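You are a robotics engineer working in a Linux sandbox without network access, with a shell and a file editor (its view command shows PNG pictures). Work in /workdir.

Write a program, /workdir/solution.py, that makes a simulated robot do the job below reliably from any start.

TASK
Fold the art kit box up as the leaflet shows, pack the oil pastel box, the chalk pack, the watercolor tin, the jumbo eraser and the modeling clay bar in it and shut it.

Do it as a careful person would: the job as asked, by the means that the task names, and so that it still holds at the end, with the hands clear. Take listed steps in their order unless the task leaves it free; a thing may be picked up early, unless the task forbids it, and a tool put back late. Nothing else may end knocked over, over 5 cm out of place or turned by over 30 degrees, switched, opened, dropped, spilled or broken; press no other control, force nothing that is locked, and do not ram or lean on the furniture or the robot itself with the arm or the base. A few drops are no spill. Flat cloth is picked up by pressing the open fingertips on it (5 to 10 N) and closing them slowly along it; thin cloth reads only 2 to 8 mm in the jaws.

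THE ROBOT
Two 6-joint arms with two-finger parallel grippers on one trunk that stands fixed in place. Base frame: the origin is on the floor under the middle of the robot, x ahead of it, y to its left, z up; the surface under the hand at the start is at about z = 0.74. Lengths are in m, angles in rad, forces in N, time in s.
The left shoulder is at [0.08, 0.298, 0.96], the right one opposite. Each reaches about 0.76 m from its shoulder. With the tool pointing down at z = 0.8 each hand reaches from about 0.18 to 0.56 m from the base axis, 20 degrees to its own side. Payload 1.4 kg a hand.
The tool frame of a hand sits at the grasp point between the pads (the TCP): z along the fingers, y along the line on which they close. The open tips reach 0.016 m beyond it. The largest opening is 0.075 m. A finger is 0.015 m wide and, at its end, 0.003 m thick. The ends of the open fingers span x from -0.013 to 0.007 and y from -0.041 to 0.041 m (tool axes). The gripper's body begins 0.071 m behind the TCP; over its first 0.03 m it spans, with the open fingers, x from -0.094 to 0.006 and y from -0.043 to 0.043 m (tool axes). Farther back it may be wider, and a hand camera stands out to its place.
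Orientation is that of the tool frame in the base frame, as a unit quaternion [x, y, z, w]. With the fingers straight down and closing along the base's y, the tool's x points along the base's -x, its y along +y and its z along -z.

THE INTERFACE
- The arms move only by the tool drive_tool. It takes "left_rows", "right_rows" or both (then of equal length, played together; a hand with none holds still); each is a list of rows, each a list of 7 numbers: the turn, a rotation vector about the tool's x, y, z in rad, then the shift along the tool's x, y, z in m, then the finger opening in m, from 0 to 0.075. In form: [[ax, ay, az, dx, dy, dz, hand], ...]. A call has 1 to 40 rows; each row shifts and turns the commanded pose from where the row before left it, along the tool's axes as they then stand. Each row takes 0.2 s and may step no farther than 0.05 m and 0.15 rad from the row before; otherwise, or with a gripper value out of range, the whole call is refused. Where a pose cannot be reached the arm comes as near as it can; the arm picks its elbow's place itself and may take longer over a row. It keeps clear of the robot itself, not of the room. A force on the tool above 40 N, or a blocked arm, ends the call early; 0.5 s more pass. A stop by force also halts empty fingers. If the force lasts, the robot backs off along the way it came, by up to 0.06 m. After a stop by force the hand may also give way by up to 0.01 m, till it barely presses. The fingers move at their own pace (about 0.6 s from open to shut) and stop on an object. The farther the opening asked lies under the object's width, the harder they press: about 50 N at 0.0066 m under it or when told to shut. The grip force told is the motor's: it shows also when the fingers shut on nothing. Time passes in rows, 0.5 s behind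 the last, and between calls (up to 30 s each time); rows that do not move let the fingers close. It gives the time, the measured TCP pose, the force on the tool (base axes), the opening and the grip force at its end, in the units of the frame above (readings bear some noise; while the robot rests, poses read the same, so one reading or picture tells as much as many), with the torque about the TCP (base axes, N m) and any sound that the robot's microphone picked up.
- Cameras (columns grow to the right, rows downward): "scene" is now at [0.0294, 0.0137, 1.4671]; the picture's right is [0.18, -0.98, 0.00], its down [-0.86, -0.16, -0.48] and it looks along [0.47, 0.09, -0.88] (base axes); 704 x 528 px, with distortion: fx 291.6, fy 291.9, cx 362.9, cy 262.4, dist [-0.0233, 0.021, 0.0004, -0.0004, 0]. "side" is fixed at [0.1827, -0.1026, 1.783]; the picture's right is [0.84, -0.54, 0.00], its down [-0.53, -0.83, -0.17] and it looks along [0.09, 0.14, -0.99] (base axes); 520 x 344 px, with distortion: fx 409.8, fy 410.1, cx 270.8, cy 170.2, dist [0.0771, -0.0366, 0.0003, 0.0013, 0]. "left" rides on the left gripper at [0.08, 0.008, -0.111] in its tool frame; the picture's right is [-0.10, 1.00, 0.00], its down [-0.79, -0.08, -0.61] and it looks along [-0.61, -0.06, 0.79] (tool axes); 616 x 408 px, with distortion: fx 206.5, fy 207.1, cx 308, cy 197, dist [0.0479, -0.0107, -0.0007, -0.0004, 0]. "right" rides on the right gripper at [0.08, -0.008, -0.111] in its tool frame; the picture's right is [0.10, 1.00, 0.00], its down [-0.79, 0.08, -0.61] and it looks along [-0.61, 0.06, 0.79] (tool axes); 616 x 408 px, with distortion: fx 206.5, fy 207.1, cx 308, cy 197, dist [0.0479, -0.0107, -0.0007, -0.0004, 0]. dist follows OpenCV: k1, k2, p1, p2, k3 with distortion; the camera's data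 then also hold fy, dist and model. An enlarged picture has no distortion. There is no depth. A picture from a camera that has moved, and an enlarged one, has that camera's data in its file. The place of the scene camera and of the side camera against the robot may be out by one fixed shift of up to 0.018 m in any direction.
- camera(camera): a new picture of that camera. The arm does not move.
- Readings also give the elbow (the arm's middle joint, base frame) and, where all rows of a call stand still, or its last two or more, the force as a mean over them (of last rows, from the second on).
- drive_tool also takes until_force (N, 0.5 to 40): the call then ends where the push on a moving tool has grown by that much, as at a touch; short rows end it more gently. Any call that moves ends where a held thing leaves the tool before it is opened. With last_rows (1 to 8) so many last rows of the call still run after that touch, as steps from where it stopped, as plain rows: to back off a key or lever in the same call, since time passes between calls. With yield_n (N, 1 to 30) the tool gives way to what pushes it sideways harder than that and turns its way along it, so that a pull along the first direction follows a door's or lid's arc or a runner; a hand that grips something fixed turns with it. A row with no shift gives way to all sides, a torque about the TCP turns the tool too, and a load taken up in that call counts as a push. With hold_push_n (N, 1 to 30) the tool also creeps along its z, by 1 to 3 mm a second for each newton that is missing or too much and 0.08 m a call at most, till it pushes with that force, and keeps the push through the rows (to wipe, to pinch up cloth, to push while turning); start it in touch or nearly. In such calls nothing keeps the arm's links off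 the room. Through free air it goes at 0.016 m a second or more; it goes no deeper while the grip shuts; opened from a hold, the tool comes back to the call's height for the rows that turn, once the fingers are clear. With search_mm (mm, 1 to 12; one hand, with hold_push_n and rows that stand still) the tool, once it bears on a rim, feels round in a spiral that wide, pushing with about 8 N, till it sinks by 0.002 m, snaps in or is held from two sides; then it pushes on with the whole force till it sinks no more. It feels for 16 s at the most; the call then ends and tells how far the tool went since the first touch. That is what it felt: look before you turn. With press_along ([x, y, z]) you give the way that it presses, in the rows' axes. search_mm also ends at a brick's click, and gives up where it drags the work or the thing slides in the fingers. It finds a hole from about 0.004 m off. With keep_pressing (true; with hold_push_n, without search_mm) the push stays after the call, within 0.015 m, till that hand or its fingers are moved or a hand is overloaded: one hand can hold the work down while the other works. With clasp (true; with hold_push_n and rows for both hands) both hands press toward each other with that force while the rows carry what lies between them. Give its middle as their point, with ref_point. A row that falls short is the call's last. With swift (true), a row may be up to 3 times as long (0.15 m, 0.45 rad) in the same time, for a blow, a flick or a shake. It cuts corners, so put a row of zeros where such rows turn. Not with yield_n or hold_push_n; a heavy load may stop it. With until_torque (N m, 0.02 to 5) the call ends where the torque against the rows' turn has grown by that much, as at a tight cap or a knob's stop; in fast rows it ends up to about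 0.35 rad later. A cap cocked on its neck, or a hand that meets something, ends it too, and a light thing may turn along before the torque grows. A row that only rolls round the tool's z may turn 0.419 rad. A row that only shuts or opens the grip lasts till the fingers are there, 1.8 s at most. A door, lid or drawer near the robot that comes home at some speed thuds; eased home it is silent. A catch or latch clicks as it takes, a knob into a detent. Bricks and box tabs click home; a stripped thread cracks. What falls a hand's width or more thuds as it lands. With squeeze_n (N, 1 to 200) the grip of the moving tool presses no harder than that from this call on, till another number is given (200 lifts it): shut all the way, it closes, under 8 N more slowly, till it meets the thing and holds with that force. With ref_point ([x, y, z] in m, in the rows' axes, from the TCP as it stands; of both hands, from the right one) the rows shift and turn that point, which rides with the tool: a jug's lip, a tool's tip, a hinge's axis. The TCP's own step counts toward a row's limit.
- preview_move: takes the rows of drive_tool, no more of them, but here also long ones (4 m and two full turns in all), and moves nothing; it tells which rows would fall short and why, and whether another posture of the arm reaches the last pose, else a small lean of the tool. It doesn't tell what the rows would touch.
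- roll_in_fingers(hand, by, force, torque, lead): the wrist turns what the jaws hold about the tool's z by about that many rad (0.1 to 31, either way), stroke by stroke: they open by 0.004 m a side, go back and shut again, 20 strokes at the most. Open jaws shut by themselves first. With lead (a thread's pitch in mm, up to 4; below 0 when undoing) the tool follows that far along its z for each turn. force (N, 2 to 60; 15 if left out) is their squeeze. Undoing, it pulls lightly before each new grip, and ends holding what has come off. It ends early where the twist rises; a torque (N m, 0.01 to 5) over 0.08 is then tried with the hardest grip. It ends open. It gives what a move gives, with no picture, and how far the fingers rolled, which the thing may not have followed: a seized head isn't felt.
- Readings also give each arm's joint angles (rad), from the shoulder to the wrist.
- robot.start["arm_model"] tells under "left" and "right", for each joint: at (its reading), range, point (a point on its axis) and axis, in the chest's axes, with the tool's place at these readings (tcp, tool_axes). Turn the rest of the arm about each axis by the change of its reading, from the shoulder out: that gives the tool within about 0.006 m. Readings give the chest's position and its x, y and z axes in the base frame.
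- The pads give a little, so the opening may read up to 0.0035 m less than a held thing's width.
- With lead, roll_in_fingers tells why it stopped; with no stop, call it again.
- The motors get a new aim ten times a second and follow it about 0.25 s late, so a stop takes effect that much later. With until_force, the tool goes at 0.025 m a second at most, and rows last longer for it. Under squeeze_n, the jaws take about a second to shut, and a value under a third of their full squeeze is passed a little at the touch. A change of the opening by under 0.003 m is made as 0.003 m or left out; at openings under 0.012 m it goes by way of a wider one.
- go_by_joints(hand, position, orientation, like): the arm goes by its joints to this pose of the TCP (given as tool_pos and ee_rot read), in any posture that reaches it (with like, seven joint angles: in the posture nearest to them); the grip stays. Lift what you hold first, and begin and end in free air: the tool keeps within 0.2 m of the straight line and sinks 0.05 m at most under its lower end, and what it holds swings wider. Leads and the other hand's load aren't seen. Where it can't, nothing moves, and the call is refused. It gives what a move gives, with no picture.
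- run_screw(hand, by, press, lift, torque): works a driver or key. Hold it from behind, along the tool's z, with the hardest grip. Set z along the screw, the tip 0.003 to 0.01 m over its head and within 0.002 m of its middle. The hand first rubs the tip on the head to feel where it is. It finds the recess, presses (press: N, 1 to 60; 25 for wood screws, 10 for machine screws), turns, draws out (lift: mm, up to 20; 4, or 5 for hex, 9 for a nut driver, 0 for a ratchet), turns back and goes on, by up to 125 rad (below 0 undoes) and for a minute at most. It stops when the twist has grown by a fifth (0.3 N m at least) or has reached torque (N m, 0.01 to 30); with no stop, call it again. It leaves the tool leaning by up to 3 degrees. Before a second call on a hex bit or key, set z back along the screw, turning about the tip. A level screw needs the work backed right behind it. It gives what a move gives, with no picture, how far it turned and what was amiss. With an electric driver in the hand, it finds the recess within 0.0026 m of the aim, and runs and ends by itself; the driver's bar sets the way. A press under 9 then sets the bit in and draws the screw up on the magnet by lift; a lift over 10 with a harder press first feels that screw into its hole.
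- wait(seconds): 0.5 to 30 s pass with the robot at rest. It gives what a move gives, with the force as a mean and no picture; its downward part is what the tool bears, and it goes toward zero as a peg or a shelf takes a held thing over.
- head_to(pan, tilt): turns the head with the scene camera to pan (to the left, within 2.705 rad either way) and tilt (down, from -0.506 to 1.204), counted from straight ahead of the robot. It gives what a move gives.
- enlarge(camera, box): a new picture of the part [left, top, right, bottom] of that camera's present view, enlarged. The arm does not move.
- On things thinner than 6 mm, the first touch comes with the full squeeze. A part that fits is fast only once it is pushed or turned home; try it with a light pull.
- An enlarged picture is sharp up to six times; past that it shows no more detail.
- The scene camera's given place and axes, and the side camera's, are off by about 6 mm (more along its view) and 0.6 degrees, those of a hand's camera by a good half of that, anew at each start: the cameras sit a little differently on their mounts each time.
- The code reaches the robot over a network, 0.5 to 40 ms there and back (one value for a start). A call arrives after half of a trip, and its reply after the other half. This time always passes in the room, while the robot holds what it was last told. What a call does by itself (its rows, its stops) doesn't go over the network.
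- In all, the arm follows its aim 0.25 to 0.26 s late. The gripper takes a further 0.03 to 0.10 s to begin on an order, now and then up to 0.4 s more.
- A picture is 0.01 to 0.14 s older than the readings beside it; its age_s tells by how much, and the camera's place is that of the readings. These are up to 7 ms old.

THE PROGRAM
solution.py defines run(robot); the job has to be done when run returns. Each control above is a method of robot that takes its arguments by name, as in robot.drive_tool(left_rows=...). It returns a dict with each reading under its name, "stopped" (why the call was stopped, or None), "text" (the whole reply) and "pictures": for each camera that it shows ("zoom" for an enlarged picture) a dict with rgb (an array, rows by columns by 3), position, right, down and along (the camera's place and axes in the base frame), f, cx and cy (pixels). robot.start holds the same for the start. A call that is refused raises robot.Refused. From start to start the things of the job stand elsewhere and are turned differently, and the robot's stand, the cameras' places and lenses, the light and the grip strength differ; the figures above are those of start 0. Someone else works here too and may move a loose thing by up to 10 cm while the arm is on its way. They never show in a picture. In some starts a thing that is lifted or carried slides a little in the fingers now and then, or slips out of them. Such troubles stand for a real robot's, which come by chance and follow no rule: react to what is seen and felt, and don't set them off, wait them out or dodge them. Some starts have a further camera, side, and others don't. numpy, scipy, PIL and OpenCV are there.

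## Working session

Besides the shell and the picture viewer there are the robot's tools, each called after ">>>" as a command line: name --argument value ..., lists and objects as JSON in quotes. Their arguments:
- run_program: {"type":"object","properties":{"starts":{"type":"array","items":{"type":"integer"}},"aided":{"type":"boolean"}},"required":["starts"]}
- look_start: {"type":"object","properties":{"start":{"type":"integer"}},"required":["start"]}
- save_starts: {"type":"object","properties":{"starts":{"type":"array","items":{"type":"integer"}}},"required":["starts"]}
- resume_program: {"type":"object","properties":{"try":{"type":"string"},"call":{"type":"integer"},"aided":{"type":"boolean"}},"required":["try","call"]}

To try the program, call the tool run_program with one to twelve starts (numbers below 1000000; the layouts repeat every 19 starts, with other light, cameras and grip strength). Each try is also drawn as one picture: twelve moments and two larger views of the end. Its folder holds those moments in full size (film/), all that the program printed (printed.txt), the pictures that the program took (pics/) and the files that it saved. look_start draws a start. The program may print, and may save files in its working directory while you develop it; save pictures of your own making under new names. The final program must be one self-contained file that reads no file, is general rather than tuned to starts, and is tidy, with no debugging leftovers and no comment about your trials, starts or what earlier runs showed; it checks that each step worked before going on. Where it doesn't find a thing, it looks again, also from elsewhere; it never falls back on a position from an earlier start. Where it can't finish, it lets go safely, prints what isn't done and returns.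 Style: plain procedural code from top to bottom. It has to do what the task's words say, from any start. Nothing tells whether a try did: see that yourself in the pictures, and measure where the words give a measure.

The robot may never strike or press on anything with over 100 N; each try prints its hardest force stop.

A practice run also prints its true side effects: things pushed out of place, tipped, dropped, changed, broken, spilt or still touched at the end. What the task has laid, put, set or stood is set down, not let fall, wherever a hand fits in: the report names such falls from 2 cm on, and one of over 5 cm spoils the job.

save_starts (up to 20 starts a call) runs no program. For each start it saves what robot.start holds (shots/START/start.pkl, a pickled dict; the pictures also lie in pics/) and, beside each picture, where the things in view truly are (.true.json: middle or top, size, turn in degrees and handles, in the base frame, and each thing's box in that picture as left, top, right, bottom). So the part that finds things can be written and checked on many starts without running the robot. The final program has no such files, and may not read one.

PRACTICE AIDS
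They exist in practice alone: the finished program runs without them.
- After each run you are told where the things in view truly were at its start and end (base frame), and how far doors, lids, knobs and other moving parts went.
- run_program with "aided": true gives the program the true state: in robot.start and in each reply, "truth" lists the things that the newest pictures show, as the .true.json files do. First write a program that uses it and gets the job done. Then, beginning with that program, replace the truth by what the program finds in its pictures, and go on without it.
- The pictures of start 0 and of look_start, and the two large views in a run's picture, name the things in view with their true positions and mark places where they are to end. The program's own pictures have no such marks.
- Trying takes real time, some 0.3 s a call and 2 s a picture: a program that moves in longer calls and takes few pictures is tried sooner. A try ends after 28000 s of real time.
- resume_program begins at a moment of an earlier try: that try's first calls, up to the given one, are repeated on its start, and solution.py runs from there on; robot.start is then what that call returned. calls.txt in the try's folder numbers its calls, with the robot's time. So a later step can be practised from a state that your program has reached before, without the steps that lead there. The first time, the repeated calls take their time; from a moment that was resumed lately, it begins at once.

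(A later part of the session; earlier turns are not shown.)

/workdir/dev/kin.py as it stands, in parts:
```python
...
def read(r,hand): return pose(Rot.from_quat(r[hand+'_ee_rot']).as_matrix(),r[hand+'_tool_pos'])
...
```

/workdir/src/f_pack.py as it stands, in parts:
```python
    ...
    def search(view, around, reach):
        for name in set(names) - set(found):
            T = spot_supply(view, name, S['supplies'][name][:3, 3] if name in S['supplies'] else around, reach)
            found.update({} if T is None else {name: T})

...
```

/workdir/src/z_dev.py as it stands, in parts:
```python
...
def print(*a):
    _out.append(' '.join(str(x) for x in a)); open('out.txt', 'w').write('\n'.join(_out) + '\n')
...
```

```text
truly, at the start (base frame, m): art kit box middle [0.419, -0.046, 0.741], turned 173.0 degrees; oil pastel box middle [0.624, 0.254, 0.754], turned -84.0 degrees; art kit box inside top [0.418, -0.048, 0.743], turned 173.0 degrees; chalk pack middle [0.545, 0.26, 0.755], turned -88.0 degrees; watercolor tin middle [0.474, 0.243, 0.753], turned -84.0 degrees; jumbo eraser middle [0.409, 0.25, 0.754], turned -88.0 degrees; modeling clay bar middle [0.352, 0.233, 0.755], turned -84.0 degrees; art kit box right side middle [0.282, -0.028, 0.741], turned to 0.0 degrees (shut 90.0, open 0.0); art kit box right front ear middle [0.297, 0.088, 0.741], turned to -0.0 degrees (shut 90.0, open 0.0); art kit box right back ear middle [0.267, -0.145, 0.741], turned to 0.0 degrees (shut 90.0, open 0.0); art kit box front wall middle [0.434, 0.071, 0.741], turned to -0.0 degrees (shut 90.0, open 0.0); art kit box back wall middle [0.403, -0.163, 0.741], turned to -0.0 degrees (shut 90.0, open 0.0); art kit box wall top middle [0.438, 0.101, 0.741], turned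 to -0.0 degrees (shut 90.0, open 0.0); art kit box inner wall middle [0.442, 0.13, 0.741], turned to -0.0 degrees (shut 90.0, open 0.0); art kit box right lid wing middle [0.262, -0.262, 0.741], turned to 0.0 degrees (shut 90.0, open 0.0); supplies mat middle [0.494, 0.25, 0.742], turned -86.0 degrees
truly, at the end (base frame, m): art kit box middle [0.388, -0.091, 0.741], turned 160.0 degrees; oil pastel box middle [0.624, 0.254, 0.754], turned -84.0 degrees; art kit box inside top [0.387, -0.093, 0.743], turned 160.0 degrees; chalk pack middle [0.545, 0.26, 0.755], turned -88.0 degrees; watercolor tin middle [0.474, 0.243, 0.753], turned -84.0 degrees; jumbo eraser middle [0.409, 0.25, 0.754], turned -88.0 degrees; modeling clay bar middle [0.352, 0.233, 0.755], turned -84.0 degrees; art kit box lid flap middle [0.274, -0.411, 0.742], turned to 0.1 degrees (shut 90.0, open 0.0); art kit box left lid wing middle [0.429, -0.355, 0.742], turned to 0.0 degrees (shut 90.0, open 0.0); supplies mat middle [0.494, 0.25, 0.742], turned -86.0 degrees; art kit box lid middle [0.31, -0.309, 0.741], turned to -0.0 degrees (shut 90.0, open 0.0); art kit box right front ear middle [0.299, 0.057, 0.767], turned to -42.7 degrees (shut 90.0, open 0.0); art kit box inner wall middle [0.447, 0.076, 0.742], turned to -0.0 degrees (shut 90.0, open 0.0); art kit box left back ear middle [0.478, -0.248, 0.743], turned to 0.2 degrees (shut 90.0, open 0.0); art kit box right lid wing middle [0.189, -0.269, 0.742], turned to 0.0 degrees (shut 90.0, open 0.0); art kit box wall top middle [0.437, 0.049, 0.742], turned to -0.2 degrees (shut 90.0, open 0.0)
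truly, parts that move: art kit box right side turns from 90 (shut) to 0 (open) degrees: 0 at the start, 0 to 160.7 on the way, 86.2 at the end; art kit box right front ear turns from 90 (shut) to 0 (open) degrees: -0 at the start, -77.4 to 0.1 on the way, -42.7 at the end; art kit box right back ear turns from 90 (shut) to 0 (open) degrees: 0 at the start, -77.4 to 0.1 on the way, -42.3 at the end; art kit box front wall turns from 90 (shut) to 0 (open) degrees: -0 at the start, -0 to 0.9 on the way, 0.7 at the end; art kit box back wall turns from 90 (shut) to 0 (open) degrees: -0 at the start, -0.4 to 0.2 on the way, 0 at the end; art kit box wall top turns from 90 (shut) to 0 (open) degrees: -0 at the start, -0.2 to -0 on the way, -0.2 at the end; art kit box inner wall turns from 90 (shut) to 0 (open) degrees: -0 at the start, -0 to -0 on the way, -0 at the end; art kit box right lid wing turns from 90 (shut) to 0 (open) degrees: 0 at the start, 0 to 0 on the way, 0 at the end

start 35: the program ran to its end; ended at 1168 s after 741 calls; force stops 0; side effects: none; picture: runs/104_start35/film.png
truly, at the start (base frame, m): art kit box middle [0.346, -0.015, 0.741], turned 150.0 degrees; oil pastel box middle [0.509, 0.265, 0.754], turned -99.0 degrees; art kit box inside top [0.345, -0.016, 0.743], turned 150.0 degrees; chalk pack middle [0.435, 0.292, 0.755], turned -103.0 degrees; watercolor tin middle [0.361, 0.294, 0.753], turned -99.0 degrees; jumbo eraser middle [0.301, 0.318, 0.754], turned -103.0 degrees; modeling clay bar middle [0.242, 0.318, 0.755], turned -99.0 degrees; art kit box right side middle [0.226, 0.055, 0.741], turned to 0.0 degrees (shut 90.0, open 0.0); art kit box right back ear middle [0.167, -0.047, 0.741], turned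 to 0.0 degrees (shut 90.0, open 0.0); art kit box right front ear middle [0.286, 0.156, 0.741], turned to -0.0 degrees (shut 90.0, open 0.0); art kit box back wall middle [0.286, -0.117, 0.741], turned to -0.0 degrees (shut 90.0, open 0.0); art kit box front wall middle [0.405, 0.087, 0.741], turned to -0.0 degrees (shut 90.0, open 0.0); supplies mat middle [0.383, 0.296, 0.742], turned -101.0 degrees; art kit box wall top middle [0.42, 0.113, 0.741], turned to -0.0 degrees (shut 90.0, open 0.0); art kit box inner wall middle [0.435, 0.138, 0.741], turned to -0.0 degrees (shut 90.0, open 0.0); art kit box left side middle [0.465, -0.084, 0.741], turned to 0.0 degrees (shut 90.0, open 0.0)
truly, at the end (base frame, m): art kit box middle [0.413, -0.078, 0.741], turned 155.0 degrees; oil pastel box middle [0.342, -0.075, 0.752], turned -114.0 degrees; art kit box inside top [0.413, -0.079, 0.743], turned 155.0 degrees; chalk pack middle [0.439, -0.102, 0.753], turned 154.0 degrees; watercolor tin middle [0.456, -0.054, 0.751], turned -25.0 degrees; jumbo eraser middle [0.378, -0.011, 0.752], turned -25.0 degrees; modeling clay bar middle [0.401, -0.136, 0.753], turned 155.0 degrees; supplies mat middle [0.383, 0.296, 0.742], turned -101.0 degrees; art kit box right front ear middle [0.376, 0.037, 0.768], turned to 89.6 degrees (shut 90.0, open 0.0); art kit box wall top middle [0.451, 0.002, 0.795], turned to 83.2 degrees (shut 90.0, open 0.0); art kit box front wall middle [0.452, 0.005, 0.768], turned to 89.5 degrees (shut 90.0, open 0.0); art kit box left back ear middle [0.451, -0.193, 0.768], turned to 89.5 degrees (shut 90.0, open 0.0); art kit box inner wall middle [0.449, -0.001, 0.769], turned to 96.0 degrees (shut 90.0, open 0.0); art kit box right side middle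 [0.312, -0.031, 0.768], turned to 90.4 degrees (shut 90.0, open 0.0); art kit box lid flap middle [0.447, -0.005, 0.766], turned to 85.5 degrees (shut 90.0, open 0.0); art kit box right lid wing middle [0.317, -0.038, 0.771], turned to 97.0 degrees (shut 90.0, open 0.0)
truly, parts that move: art kit box right side turns from 90 (shut) to 0 (open) degrees: 0 at the start, 0 to 160.4 on the way, 90.4 at the end; art kit box right back ear turns from 90 (shut) to 0 (open) degrees: 0 at the start, -76.5 to 163.7 on the way, 90 at the end; art kit box right front ear turns from 90 (shut) to 0 (open) degrees: -0 at the start, -76.5 to 158.5 on the way, 89.6 at the end; art kit box back wall turns from 90 (shut) to 0 (open) degrees: -0 at the start, -0.1 to 90.5 on the way, 87.8 at the end; art kit box front wall turns from 90 (shut) to 0 (open) degrees: -0 at the start, -0.1 to 90.8 on the way, 89.5 at the end; art kit box wall top turns from 90 (shut) to 0 (open) degrees: -0 at the start, -0.1 to 101.2 on the way, 83.2 at the end; art kit box inner wall turns from 90 (shut) to 0 (open) degrees: -0 at the start, -0 to 110.2 on the way, 96 at the end; art kit box left side turns from 90 (shut) to 0 (open) degrees: 0 at the start, 0 to 160.2 on the way, 89.3 at the end

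start 25: the program ran to its end; ended at 473 s after 302 calls; force stops 0; side effects: none; picture: runs/104_start25/film.png
truly, at the start (base frame, m): art kit box middle [0.362, -0.227, 0.741], turned 178.0 degrees; oil pastel box middle [0.483, 0.138, 0.754], turned -96.0 degrees; art kit box inside top [0.362, -0.228, 0.743], turned 178.0 degrees; chalk pack middle [0.408, 0.161, 0.755], turned -100.0 degrees; watercolor tin middle [0.334, 0.159, 0.753], turned -96.0 degrees; jumbo eraser middle [0.272, 0.18, 0.754], turned -100.0 degrees; modeling clay bar middle [0.213, 0.176, 0.755], turned -96.0 degrees; supplies mat middle [0.355, 0.162, 0.742], turned -98.0 degrees; art kit box right front ear middle [0.229, -0.103, 0.741], turned to -0.0 degrees (shut 90.0, open 0.0); art kit box wall top middle [0.368, -0.079, 0.741], turned to -0.0 degrees (shut 90.0, open 0.0); art kit box inner wall middle [0.369, -0.049, 0.741], turned to -0.0 degrees (shut 90.0, open 0.0); art kit box front wall middle [0.367, -0.108, 0.741], turned to -0.0 degrees (shut 90.0, open 0.0); art kit box right side middle [0.224, -0.221, 0.741], turned to 0.0 degrees (shut 90.0, open 0.0); art kit box left front ear middle [0.505, -0.115, 0.741], turned to -0.0 degrees (shut 90.0, open 0.0); art kit box right back ear middle [0.219, -0.338, 0.741], turned to 0.0 degrees (shut 90.0, open 0.0); art kit box left side middle [0.5, -0.232, 0.741], turned to 0.0 degrees (shut 90.0, open 0.0)
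truly, at the end (base frame, m): art kit box middle [0.404, -0.215, 0.741], turned -177.0 degrees; oil pastel box middle [0.483, 0.138, 0.754], turned -96.0 degrees; art kit box inside top [0.404, -0.216, 0.743], turned -177.0 degrees; chalk pack middle [0.408, 0.161, 0.755], turned -100.0 degrees; watercolor tin middle [0.334, 0.159, 0.753], turned -96.0 degrees; jumbo eraser middle [0.272, 0.18, 0.754], turned -100.0 degrees; modeling clay bar middle [0.213, 0.176, 0.755], turned -96.0 degrees; art kit box right lid wing middle [0.29, -0.456, 0.742], turned to 0.0 degrees (shut 90.0, open 0.0); art kit box lid middle [0.417, -0.446, 0.742], turned to -0.0 degrees (shut 90.0, open 0.0); art kit box lid flap middle [0.423, -0.554, 0.742], turned to 0.0 degrees (shut 90.0, open 0.0); supplies mat middle [0.355, 0.162, 0.742], turned -98.0 degrees; art kit box right back ear middle [0.273, -0.34, 0.742], turned to 0.2 degrees (shut 90.0, open 0.0); art kit box back wall middle [0.411, -0.333, 0.742], turned to 0.0 degrees (shut 90.0, open 0.0); art kit box left lid wing middle [0.545, -0.442, 0.742], turned to 0.1 degrees (shut 90.0, open 0.0); art kit box left back ear middle [0.542, -0.317, 0.768], turned to -43.3 degrees (shut 90.0, open 0.0); art kit box right side middle [0.266, -0.222, 0.742], turned to 0.1 degrees (shut 90.0, open 0.0)
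truly, parts that move: art kit box right front ear turns from 90 (shut) to 0 (open) degrees: -0 at the start, -0 to 0.2 on the way, 0.2 at the end; art kit box wall top turns from 90 (shut) to 0 (open) degrees: -0 at the start, -0 to -0 on the way, 0 at the end; art kit box inner wall turns from 90 (shut) to 0 (open) degrees: -0 at the start, -0 to -0 on the way, -0 at the end; art kit box front wall turns from 90 (shut) to 0 (open) degrees: -0 at the start, -0 to 0.7 on the way, 0.1 at the end; art kit box right side turns from 90 (shut) to 0 (open) degrees: 0 at the start, 0 to 0.3 on the way, 0.1 at the end; art kit box left front ear turns from 90 (shut) to 0 (open) degrees: -0 at the start, -78.2 to -0 on the way, -43.1 at the end; art kit box right back ear turns from 90 (shut) to 0 (open) degrees: 0 at the start, 0 to 0.2 on the way, 0.2 at the end; art kit box left side turns from 90 (shut) to 0 (open) degrees: 0 at the start, 0 to 160.9 on the way, 89.5 at the end
```

```bash
cd /workdir; grep -v '^found\|^box\|^{' runs/104_start25/out.txt | cut -c1-200 | head -42; tail -4 runs/104_start20/out.txt | cut -c1-300
```

```text
calibrated t 100.1 scene [ 0.1  0.6  0.8  6.7  8.1 -9.7] leaflet [ 0.557 -0.246] 0.44 4
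== 100.1 far move
plan drag right [-0 -70 17] [4 51 0] [[-0.97, 0.03, -0.24], [0.24, 0.14, -0.96]]
49 dragged |r [5 -24 17] e[0 -5 -1] F[-0 1 -0] w0 |box [21 38 1] -3 0 
look 0 @53 m0.99 0.359 -0.196 -4  | err [1 0] 0.4
== 133.0 far {'far': 14}
plan 2.88 right [136 -63 16] [[0.21, 0.97, 0.14], [-0.07, 0.16, -0.98]] [-20.  30.   3.] [[-0.9, -0.35, -0.26], [0.28, 0.0, -0.96]]
57 feel |r [167 -72 0] e[-6 -2 0] F[0 0 -4] w75 |box [12 4 1] -3 0 
58 push |l [-20 27 6] e[-0 -3 3] F[6 -1 -21] w0 |r [164 -73 0] e[0 -3 1] F[-10 -0 -1] w75 |box [12 4 1] -3 0 
59 fold |l [-24 28 6] e[-4 -2 3] F[6 -1 -21] w0 |r [40 -72 13] e[-111 -2 -23] F[0 0 1] w75 |box [4 3 1] -7 0 
61 off |l [-24 29 12] e[-4 -1 -1] F[1 -1 -2] w0 |r [168 -72 16] e[-3 -2 -3] F[-1 -0 2] w75 |box [4 3 1] -7 0 
look 1 @65 m0.98 0.351 -0.197 -8 far=-0(0) | err [1 -0] 0.4
== 161.9 far {'far': 14}
plan 3.31 right [136 -63 16] [[0.21, 0.97, 0.14], [-0.07, 0.16, -0.98]] [-20.  30.   3.] [[-0.9, -0.35, -0.26], [0.28, 0.0, -0.96]]
69 feel |r [169 -72 1] e[-4 -2 0] F[0 0 -4] w75 |box [12 5 1] -7 0 
70 push |l [-17 28 6] e[3 -2 3] F[5 -0 -19] w0 |r [164 -72 0] e[0 -2 1] F[-10 -0 -1] w75 |box [12 5 1] -7 0 
71 fold |l [-22 31 6] e[-2 1 3] F[6 -1 -19] w0 |r [41 -75 13] e[-110 -5 -23] F[0 1 2] w75 |box [2 6 1] -12 0 
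73 off |l [-22 29 13] e[-2 -1 -0] F[1 -1 -2] w0 |r [166 -71 16] e[-4 -1 -3] F[-1 -1 3] w75 |box [2 6 1] -12 0 
look 2 @77 m0.94 0.340 -0.195 -12 far=-0(0) | err [1 -1] 0.6
== 191.5 far {'far': 14}
plan 3.32 right [136 -77 16] [[-0.21, 0.97, -0.14], [-0.07, -0.16, -0.98]] [-20.  30.   3.] [[0.76, 0.65, 0.11], [0.14, 0.0, -0.99]]
81 feel |r [171 -72 1] e[-1 -2 0] F[0 0 -5] w75 |box [12 7 1] -12 0 
82 push |l [-21 31 5] e[-1 1 2] F[5 -0 -19] w0 |r [165 -72 1] e[1 -2 1] F[-10 0 -2] w75 |box [11 6 1] -12 0 
83 fold |l [-24 30 5] e[-4 -0 2] F[6 -0 -20] w0 |r [39 -81 24] e[-112 -11 -12] F[0 1 2] w75 |box [5 4 1] -15 0 
85 off |l [-22 32 12] e[-2 2 -1] F[1 -1 -2] w0 |r [168 -74 18] e[-2 -4 -2] F[0 0 0] w75 |box [6 4 1] -15 0 
look 3 @89 m0.93 0.334 -0.195 -15 far=-0(0) | err [0 -0] 0.6
== 220.0 far {'far': 14}
plan 3.94 right [136 7 16] [[-0.21, -0.97, -0.14], [-0.07, 0.16, -0.98]] [-20.  30.   3.] [[0.73, 0.63, 0.27], [0.24, 0.14, -0.96]]
93 feel |r [169 -3 0] e[-4 -3 -0] F[0 0 -4] w75 |box [12 6 1] -15 0 
94 push |l [-19 29 7] e[1 -1 4] F[6 -0 -20] w0 |r [165 -1 1] e[1 -1 2] F[-9 0 -2] w75 |box [12 6 1] -15 0 
95 fold |l [-19 28 7] e[1 -2 4] F[6 -0 -20] w0 |r [154 -2 33] e[4 -2 -2] F[-12 0 -0] w75 |box [11 6 1] -15 0 far=37
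97 off |l [-18 26 18] e[2 -4 5] F[2 -0 -4] w0 |r [169 -5 20] e[-1 -5 0] F[-0 1 1] w75 |box [11 6 1] -15 0 far=14
look 4 @101 m0.93 0.333 -0.195 -16 far=14(14) | err [1 0] 0.3
== 250.7 far {'far': 86, 'far front': -28, 'far back': -28}
plan 1.33 right [135 -7 17] [[-0.21, 0.97, -0.14], [-0.07, -0.16, -0.98]] [-70.   0.   3.] [[0.2, 0.83, -0.52], [-0.0, -0.53, -0.85]]
105 push |l [-67 -1 8] e[3 -1 5] F[3 -0 -15] w0 |r [161 -1 2] e[-1 -1 2] F[-6 -1 1] w75 |box [12 6 1] -15 0 far=16
107 fold |l [-68 -1 8] e[2 -1 5] F[3 -0 -15] w0 |r [69 -4 14] e[-7 -4 -4] F[-4 0 -16] w35 |box [12 6 1] -15 0 far=161 far_front=-78 far_back=-78
109 off |l [-73 1 9] e[-3 1 -4] F[0 -0 0] w0 |r [128 -1 46] e[-4 -1 0] F[-0 -0 1] w39 |box [12 6 1] -15 0 far=94 far_front=-43 far_back=-43
look 5 @113 m0.92 0.333 -0.195 -16 far=95(94) far_front=-44(-43) far_back=-43(-43) | err [1 -0] 0.3
== 291.2 near move
plan carry right [109 0 76]
115 left |r [104 21 74] e[-3 -2 -2] F[-0 -0 2] w30 |box [9 39 2] -23 0 far=90
TROUBLE 35 no way for the arms: right hand would fall short: row 16, 17, 18, 19, 20, 21, 22, 23 (row 16: the arm would meet the robot's body; short by 0.003 m and 0.017 rad; another posture of the arm reaches the last pose)
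end t 69.8
box 0.348 -0.222 17  {'kit': '[348 -222]', 'pastel': '[513 103]', 'chalk': '[439 130]', 'watercolor': '[365 133]', 'jumbo': '[305 157]', 'clay': '[246 157]', 'supplies': '[387 135]'}
```

```bash
cd /workdir; for s in 25 29 31 34 37 19 33; do echo "--- $s"; grep '^==\|trouble\|TROUBLE\|CRASH\|^look\|Error' runs/104_start$s/out.txt | cut -c1-150 | tail -n +2 | awk '/^==/{printf "%s | ", $2" "$3" "$4$5$6; next} /^look/{print $5,$6,$7,$8,$9,$10; next} {print}' | tail -8; done
```

```text
--- 25
307.4 near {'near':14} | 0.341 -0.164 -24 near=0(0) | err
335.1 near {'near':14} | 0.342 -0.164 -25 near=0(0) | err
365.4 near {'near':14} | 0.342 -0.165 -26 near=0(0) | err
395.8 near move | 0.386 -0.217 2 | err [-0
413.7 near move | 0.345 -0.163 -24 | err [1
429.0 near move | 0.388 -0.219 3 | err [0
445.5 near {'near':14} | 0.390 -0.219 2 near=0(0) | err
TROUBLE 185 could not fold: far, near
--- 29
360.1 far move | 0.352 -0.219 3 | err [-0
378.8 far {'far':14} | 0.342 -0.217 -2 far=-0(0) | err
408.5 far move | trouble: no posture found
0.342 -0.217 -2 | err [0
414.6 far {'far':14} | 0.336 -0.218 -5 far=-0(0) | err
456.2 far move | trouble: no posture found
0.336 -0.218 -5 | err [-0
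TROUBLE 183 could not fold: far, near
--- 31
296.6 far {'far':14} | 0.392 -0.161 -15 far=-0(0) | err
318.6 far move | 0.400 -0.159 -13 | err [1
339.0 far {'far':14} | 0.391 -0.158 -17 far=-0(0) | err
368.4 far move | 0.387 -0.161 1 | err [1
388.8 far {'far':14} | 0.379 -0.163 -4 far=-0(0) | err
418.8 far move | 0.399 -0.159 -8 | err [1
438.1 far move | 0.375 -0.162 -8 | err [2
TROUBLE 182 could not fold: far, near
--- 34
trouble: no posture found
0.419 -0.185 -2 | err [-0
324.6 far move | 0.405 -0.181 -37 | err [0
351.0 far move | 0.422 -0.135 -17 near=84(82) | err
380.4 far move | 0.411 -0.180 -0 | err [1
398.6 far {'far':14} | 0.403 -0.179 -4 far=-0(0) | err
427.6 far move | 0.413 -0.179 -4 | err [1
TROUBLE 171 could not fold: far, near
--- 37
318.2 far move | 0.397 -0.099 -8 | err [0
337.3 far {'far':14} | trouble: stopped in row 5 (right hand): the arm was blocked (hand on something outside); the commanded pose is now the measured one
0.396 -0.099 -9 | err [-0
361.7 far move | 0.402 -0.099 -4 | err [-0
384.1 far move | 0.388 -0.114 -20 | err [-0
403.7 far {'far':14} | 0.392 -0.114 -20 far=0(0) | err
438.4 far move | 0.373 -0.121 -1 | err [-0
TROUBLE 176 could not fold: far, near
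--- 19
319.8 near {'near':14} | 0.395 -0.100 -9 near=1(0) | err
343.8 near move | 0.401 -0.117 -4 | err [-1
362.3 near {'near':14} | 0.401 -0.117 -5 near=1(1) | err
386.9 near move | 0.404 -0.102 -4 | err [-1
426.1 near move | 0.403 -0.137 -4 | err [-1
446.1 near move | 0.402 -0.121 -12 | err [-2
465.4 near {'near':14} | 0.403 -0.122 -12 near=1(2) | err
TROUBLE 181 could not fold: far, near
--- 33
313.7 far {'far':14} | trouble: stopped in row 8 (right hand): the force on the tool passed its limit at 40 N (the readings are from after the stop) (hand on the other arm);
0.373 -0.096 -25 | err [0
344.3 far move | 0.393 -0.121 -17 | err [0
367.4 far {'far':14} | 0.396 -0.120 -17 far=2(2) | err
409.2 far move | 0.397 -0.104 -10 | err [1
430.6 far {'far':14} | 0.376 -0.099 -21 far=5(6) | err
456.1 far {'far':14} | 0.380 -0.099 -22 far=4(4) | err
TROUBLE 190 could not fold: far, near
```

```bash
cd /workdir; cat > dev/lifts.py <<'P'
import sys,re,glob
for d in sys.argv[1:]:
    L=open(d+'/out.txt').read().split('\n')
    for i,l in enumerate(L):
        if l.startswith('==') and re.search(r"\{'(far|near)': 14\}",l) and L[i+1].startswith('plan'):
            p=L[i+1].split(' ',2)[2]; p=p[:p.index(']]')+2].replace(', ',' ').replace('-0.0 ','0 ').replace('0.0 ','0 ')
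            blk=[]
            for m in L[i+2:]:
                if m.startswith('look'): break
                blk.append(m)
            h=p[0]; g=lambda t:next((re.search(r'\|'+h+r' (\[.*?\]) e(\[.*?\]) F(\[.*?\])',b) for b in blk if f' {t} ' in b),None)
            f,u=g('feel'),g('push'); bx=[re.search(r'box \[(\S+) (\S+)',b) for b in blk if ' push ' in b or ' feel ' in b]
            res=re.search(r'(far|near)=\S+?\((\S+?)\)',m)
            print(d[-2:],l.split()[2][0],p,f and f[1],u and u[1]+u[3],'OK' if res and float(res[2])>8 else '--')
P
python3 dev/lifts.py runs/104_* | sed 's/right/R/; s/left/L/' | cut -c1-130
```

```text
19 f R [136 -28 16] [[-0.21 -0.97 -0.14] [-0.07 0.16 -0.98]] [171 -34 -0] [165 -33 1][-9 -0 -3] --
19 f R [136 7 16] [[-0.21 -0.97 -0.14] [-0.07 0.16 -0.98]] [173 1 -1] [165 1 0][-10 -0 -2] OK
19 n L [-136 63 16] [[0.2 0.94 -0.26] [0.05 -0.27 -0.96]] [-174 71 2] [-165 70 1][10 0 -1] --
19 n L [-136 63 17] [[0.21 0.97 -0.14] [0.07 -0.16 -0.98]] [-175 69 2] [-164 68 1][10 0 -2] --
19 n L [-136 77 17] [[-0.21 0.97 0.14] [0.07 0.16 -0.98]] [-176 68 3] [-164 69 1][9 0 -2] --
19 n L [-136 63 18] [[0.2 0.94 -0.26] [0.05 -0.27 -0.96]] [-173 69 3] [-164 70 1][10 0 -2] --
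19 n L [-136 28 18] [[0.2 0.94 -0.26] [0.05 -0.27 -0.96]] [-175 36 2] [-164 35 2][9 0 -2] --
22 f L [-136 77 16] [[-0.21 0.97 0.14] [0.07 0.16 -0.98]] [-179 71 4] [-167 77 4][9 -1 -2] --
22 f L [-136 42 18] [[-0.21 0.97 0.14] [0.07 0.16 -0.98]] [-176 33 3] [-166 39 5][10 -1 -2] --
22 f L [-136 42 19] [[-0.21 0.97 0.14] [0.07 0.16 -0.98]] [-179 36 4] [-166 43 5][9 -1 -1] --
22 f R [136 -28 16] [[-0.2 -0.94 -0.26] [-0.05 0.27 -0.96]] [171 -34 -0] [165 -31 1][-10 -0 -2] OK
22 n R [-136 -63 16] [[0.21 -0.97 -0.14] [0.07 0.16 -0.98]] [-175 -73 1] [-172 -78 1][10 1 -3] --
22 n L [-136 63 19] [[0.21 0.97 -0.14] [0.07 -0.16 -0.98]] [-178 76 -0] [-170 77 0][10 -1 -3] --
22 n L [-136 28 17] [[0.21 0.97 -0.14] [0.07 -0.16 -0.98]] [-179 37 -1] [-175 43 -1][10 -1 -1] --
22 n L [-136 77 16] [[-0.21 0.97 0.14] [0.07 0.16 -0.98]] [-170 68 4] [-163 75 5][8 -1 -2] OK
25 f R [136 -63 16] [[0.21 0.97 0.14] [-0.07 0.16 -0.98]] [167 -72 0] [164 -73 0][-10 -0 -1] --
25 f R [136 -63 16] [[0.21 0.97 0.14] [-0.07 0.16 -0.98]] [169 -72 1] [164 -72 0][-10 -0 -1] --
25 f R [136 -77 16] [[-0.21 0.97 -0.14] [-0.07 -0.16 -0.98]] [171 -72 1] [165 -72 1][-10 0 -2] --
25 f R [136 7 16] [[-0.21 -0.97 -0.14] [-0.07 0.16 -0.98]] [169 -3 0] [165 -1 1][-9 0 -2] OK
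25 n L [-136 63 16] [[-0.21 -0.97 0.14] [0.07 -0.16 -0.98]] [-174 70 3] [-164 74 2][9 -0 -1] --
25 n L [-136 63 18] [[-0.21 -0.97 0.14] [0.07 -0.16 -0.98]] [-174 69 3] [-163 73 2][9 -0 -1] --
25 n L [-136 63 18] [[-0.21 -0.97 0.14] [0.07 -0.16 -0.98]] [-174 70 3] [-164 74 2][9 -1 -3] --
25 n L [-136 28 18] [[0.2 0.94 -0.26] [0.05 -0.27 -0.96]] [-175 33 4] [-164 38 3][10 -0 -3] --
28 f R [136 7 16] [[-0.2 -0.94 -0.26] [-0.05 0.27 -0.96]] [172 0 -1] [166 1 1][-10 0 -1] OK
28 n L [-136 77 16] [[-0.21 0.97 0.14] [0.07 0.16 -0.98]] [-176 68 5] [-163 72 4][9 -1 -2] --
28 n L [-136 77 18] [[-0.21 0.97 0.14] [0.07 0.16 -0.98]] [-178 70 5] [-163 73 3][9 -1 -1] OK
29 f R [136 -63 16] [[0.21 0.97 0.14] [-0.07 0.16 -0.98]] [171 -71 -1] [165 -71 -1][-10 1 -2] --
29 f L [-136 63 16] [[-0.21 -0.97 0.14] [0.07 -0.16 -0.98]] [-172 70 1] [-165 76 -1][10 -2 -3] --
29 f L [-136 63 17] [[-0.21 -0.97 0.14] [0.07 -0.16 -0.98]] [-173 69 1] [-166 76 -1][9 -1 -1] --
29 f L [-136 63 17] [[-0.21 -0.97 0.14] [0.07 -0.16 -0.98]] [-172 69 1] [-165 75 -0][10 -1 -2] OK
29 f R [136 -63 15] [[0.21 0.97 0.14] [-0.07 0.16 -0.98]] [171 -70 -2] [166 -71 -2][-10 1 -1] --
29 f R [136 -28 15] [[0.21 0.97 0.14] [-0.07 0.16 -0.98]] [170 -34 -2] [166 -34 -2][-10 0 -0] --
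29 f R [136 -63 14] [[0.21 0.97 0.14] [-0.07 0.16 -0.98]] [171 -70 -2] [165 -75 -1][-10 1 -1] --
29 f R [136 -77 14] [[-0.2 0.94 -0.26] [-0.05 -0.27 -0.96]] [169 -69 -1] [165 -68 -1][-10 0 -1] --
31 f L [-136 63 16] [[0.2 0.94 -0.26] [0.05 -0.27 -0.96]] [-174 69 3] [-162 75 1][9 -1 -2] --
31 f L [-136 63 17] [[0.2 0.94 -0.26] [0.05 -0.27 -0.96]] [-173 71 2] [-163 75 1][9 -1 -3] --
31 f L [-136 28 18] [[0.21 0.97 -0.14] [0.07 -0.16 -0.98]] [-175 37 -4] [-162 38 -6][9 -0 -1] OK
31 f R [136 -28 16] [[0.21 0.97 0.14] [-0.07 0.16 -0.98]] [168 -33 -2] [167 -31 -1][-10 -1 -1] --
31 f R [136 -28 15] [[-0.21 -0.97 -0.14] [-0.07 0.16 -0.98]] [169 -33 -3] [166 -31 -1][-9 -0 -4] --
31 f R [136 -77 14] [[-0.2 0.94 -0.26] [-0.05 -0.27 -0.96]] [170 -69 -1] [164 -68 -0][-9 -0 -3] --
31 f R [136 -63 14] [[-0.21 -0.97 -0.14] [-0.07 0.16 -0.98]] [169 -67 -2] [166 -67 -1][-10 -0 -2] --
33 f R [136 -63 16] [[-0.21 -0.97 -0.14] [-0.07 0.16 -0.98]] [169 -71 -4] [165 -69 -2][-10 -1 -2] --
33 f L [-136 7 16] [[-0.21 0.97 0.14] [0.07 0.16 -0.98]] [-176 -3 -4] [-164 -3 -6][9 1 -2] OK
33 f R [136 -63 14] [[-0.21 -0.97 -0.14] [-0.07 0.16 -0.98]] [170 -69 -3] [161 -70 -2][-9 -1 -2] --
33 f R [136 -63 13] [[-0.21 -0.97 -0.14] [-0.07 0.16 -0.98]] [170 -70 -4] [167 -67 -3][-10 -1 -3] --
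33 f R [136 -28 13] [[-0.21 -0.97 -0.14] [-0.07 0.16 -0.98]] [172 -33 -3] [164 -30 -2][-9 -1 -3] --
33 f R [136 -28 13] [[-0.21 -0.97 -0.14] [-0.07 0.16 -0.98]] [161 -33 -1] [122 -34 2][-4 -1 -4] --
33 f R [136 -63 14] [[-0.21 -0.97 -0.14] [-0.07 0.16 -0.98]] [165 -64 -3] [163 -64 -2][-10 -1 -2] --
33 f R [136 7 13] [[-0.21 -0.97 -0.14] [-0.07 0.16 -0.98]] [165 4 -1] [130 2 1][-5 -1 -4] --
34 f L [-136 63 16] [[-0.21 -0.97 0.14] [0.07 -0.16 -0.98]] [-173 69 1] [-165 74 -1][9 -0 -0] --
34 f L [-136 28 16] [[0.21 0.97 -0.14] [0.07 -0.16 -0.98]] [-175 34 1] [-164 38 1][10 -1 -3] --
34 f L [-136 63 17] [[0.21 0.97 -0.14] [0.07 -0.16 -0.98]] [-175 68 1] [-164 73 1][9 -0 -1] --
34 f L [-136 63 17] [[0.21 0.97 -0.14] [0.07 -0.16 -0.98]] [-175 69 1] [-164 74 1][9 -1 -1] --
34 f L [-136 63 17] [[0.2 0.94 -0.26] [0.05 -0.27 -0.96]] [-174 71 2] [-164 75 0][9 -1 -2] OK
34 f R [136 -63 16] [[0.21 0.97 0.14] [-0.07 0.16 -0.98]] [172 -70 -0] [167 -71 1][-10 1 -2] --
35 f R [136 7 16] [[-0.21 -0.97 -0.14] [-0.07 0.16 -0.98]] [170 1 -1] [165 0 0][-9 -0 -3] OK
35 n L [-136 63 16] [[0.21 0.97 -0.14] [0.07 -0.16 -0.98]] [-177 71 2] [-165 69 0][10 0 -2] --
35 n L [-136 28 17] [[0.21 0.97 -0.14] [0.07 -0.16 -0.98]] [-176 35 2] [-164 35 0][10 0 -1] --
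35 n L [-136 63 17] [[0.21 0.97 -0.14] [0.07 -0.16 -0.98]] [-176 71 1] [-162 71 0][9 0 -1] --
35 n L [-136 63 17] [[0.21 0.97 -0.14] [0.07 -0.16 -0.98]] [-177 70 2] [-165 69 0][10 0 -1] --
35 n L [-136 28 17] [[0.21 0.97 -0.14] [0.07 -0.16 -0.98]] [-178 34 2] [-165 34 1][9 1 -1] OK
37 f L [-136 42 16] [[-0.21 0.97 0.14] [0.07 0.16 -0.98]] [-175 33 3] [-165 37 3][9 -0 -2] OK
37 f R [136 -63 16] [[-0.21 -0.97 -0.14] [-0.07 0.16 -0.98]] [170 -67 -3] [165 -65 -2][-9 -1 -3] --
37 f R [136 -63 14] [[-0.2 -0.94 -0.26] [-0.05 0.27 -0.96]] [170 -69 -2] [165 -67 -1][-10 -0 -2] --
37 f R [136 -63 14] [[-0.21 -0.97 -0.14] [-0.07 0.16 -0.98]] [173 -69 -3] [166 -68 -2][-9 -0 -3] --
37 f R [136 -28 14] [[-0.21 -0.97 -0.14] [-0.07 0.16 -0.98]] [168 -36 -3] None --
37 f R [136 7 13] [[-0.2 -0.94 -0.26] [-0.05 0.27 -0.96]] [160 -3 1] [123 -1 3][-5 -0 -5] --
42 f R [136 -63 16] [[0.21 0.97 0.14] [-0.07 0.16 -0.98]] [173 -71 -2] [167 -74 -2][-9 1 -2] --
42 f R [136 -7 15] [[-0.21 0.97 -0.14] [-0.07 -0.16 -0.98]] [172 -0 -4] [167 1 -3][-10 -0 -3] OK
42 n L [-136 63 16] [[0.21 0.97 -0.14] [0.07 -0.16 -0.98]] [-176 71 3] [-163 75 1][9 -0 -1] --
42 n L [-136 63 17] [[0.2 0.94 -0.26] [0.05 -0.27 -0.96]] [-175 71 3] [-163 73 1][9 -0 -2] --
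42 n L [-136 -7 18] [[0.2 0.94 -0.26] [0.05 -0.27 -0.96]] [-173 1 3] [-162 5 1][9 -1 -2] OK
```

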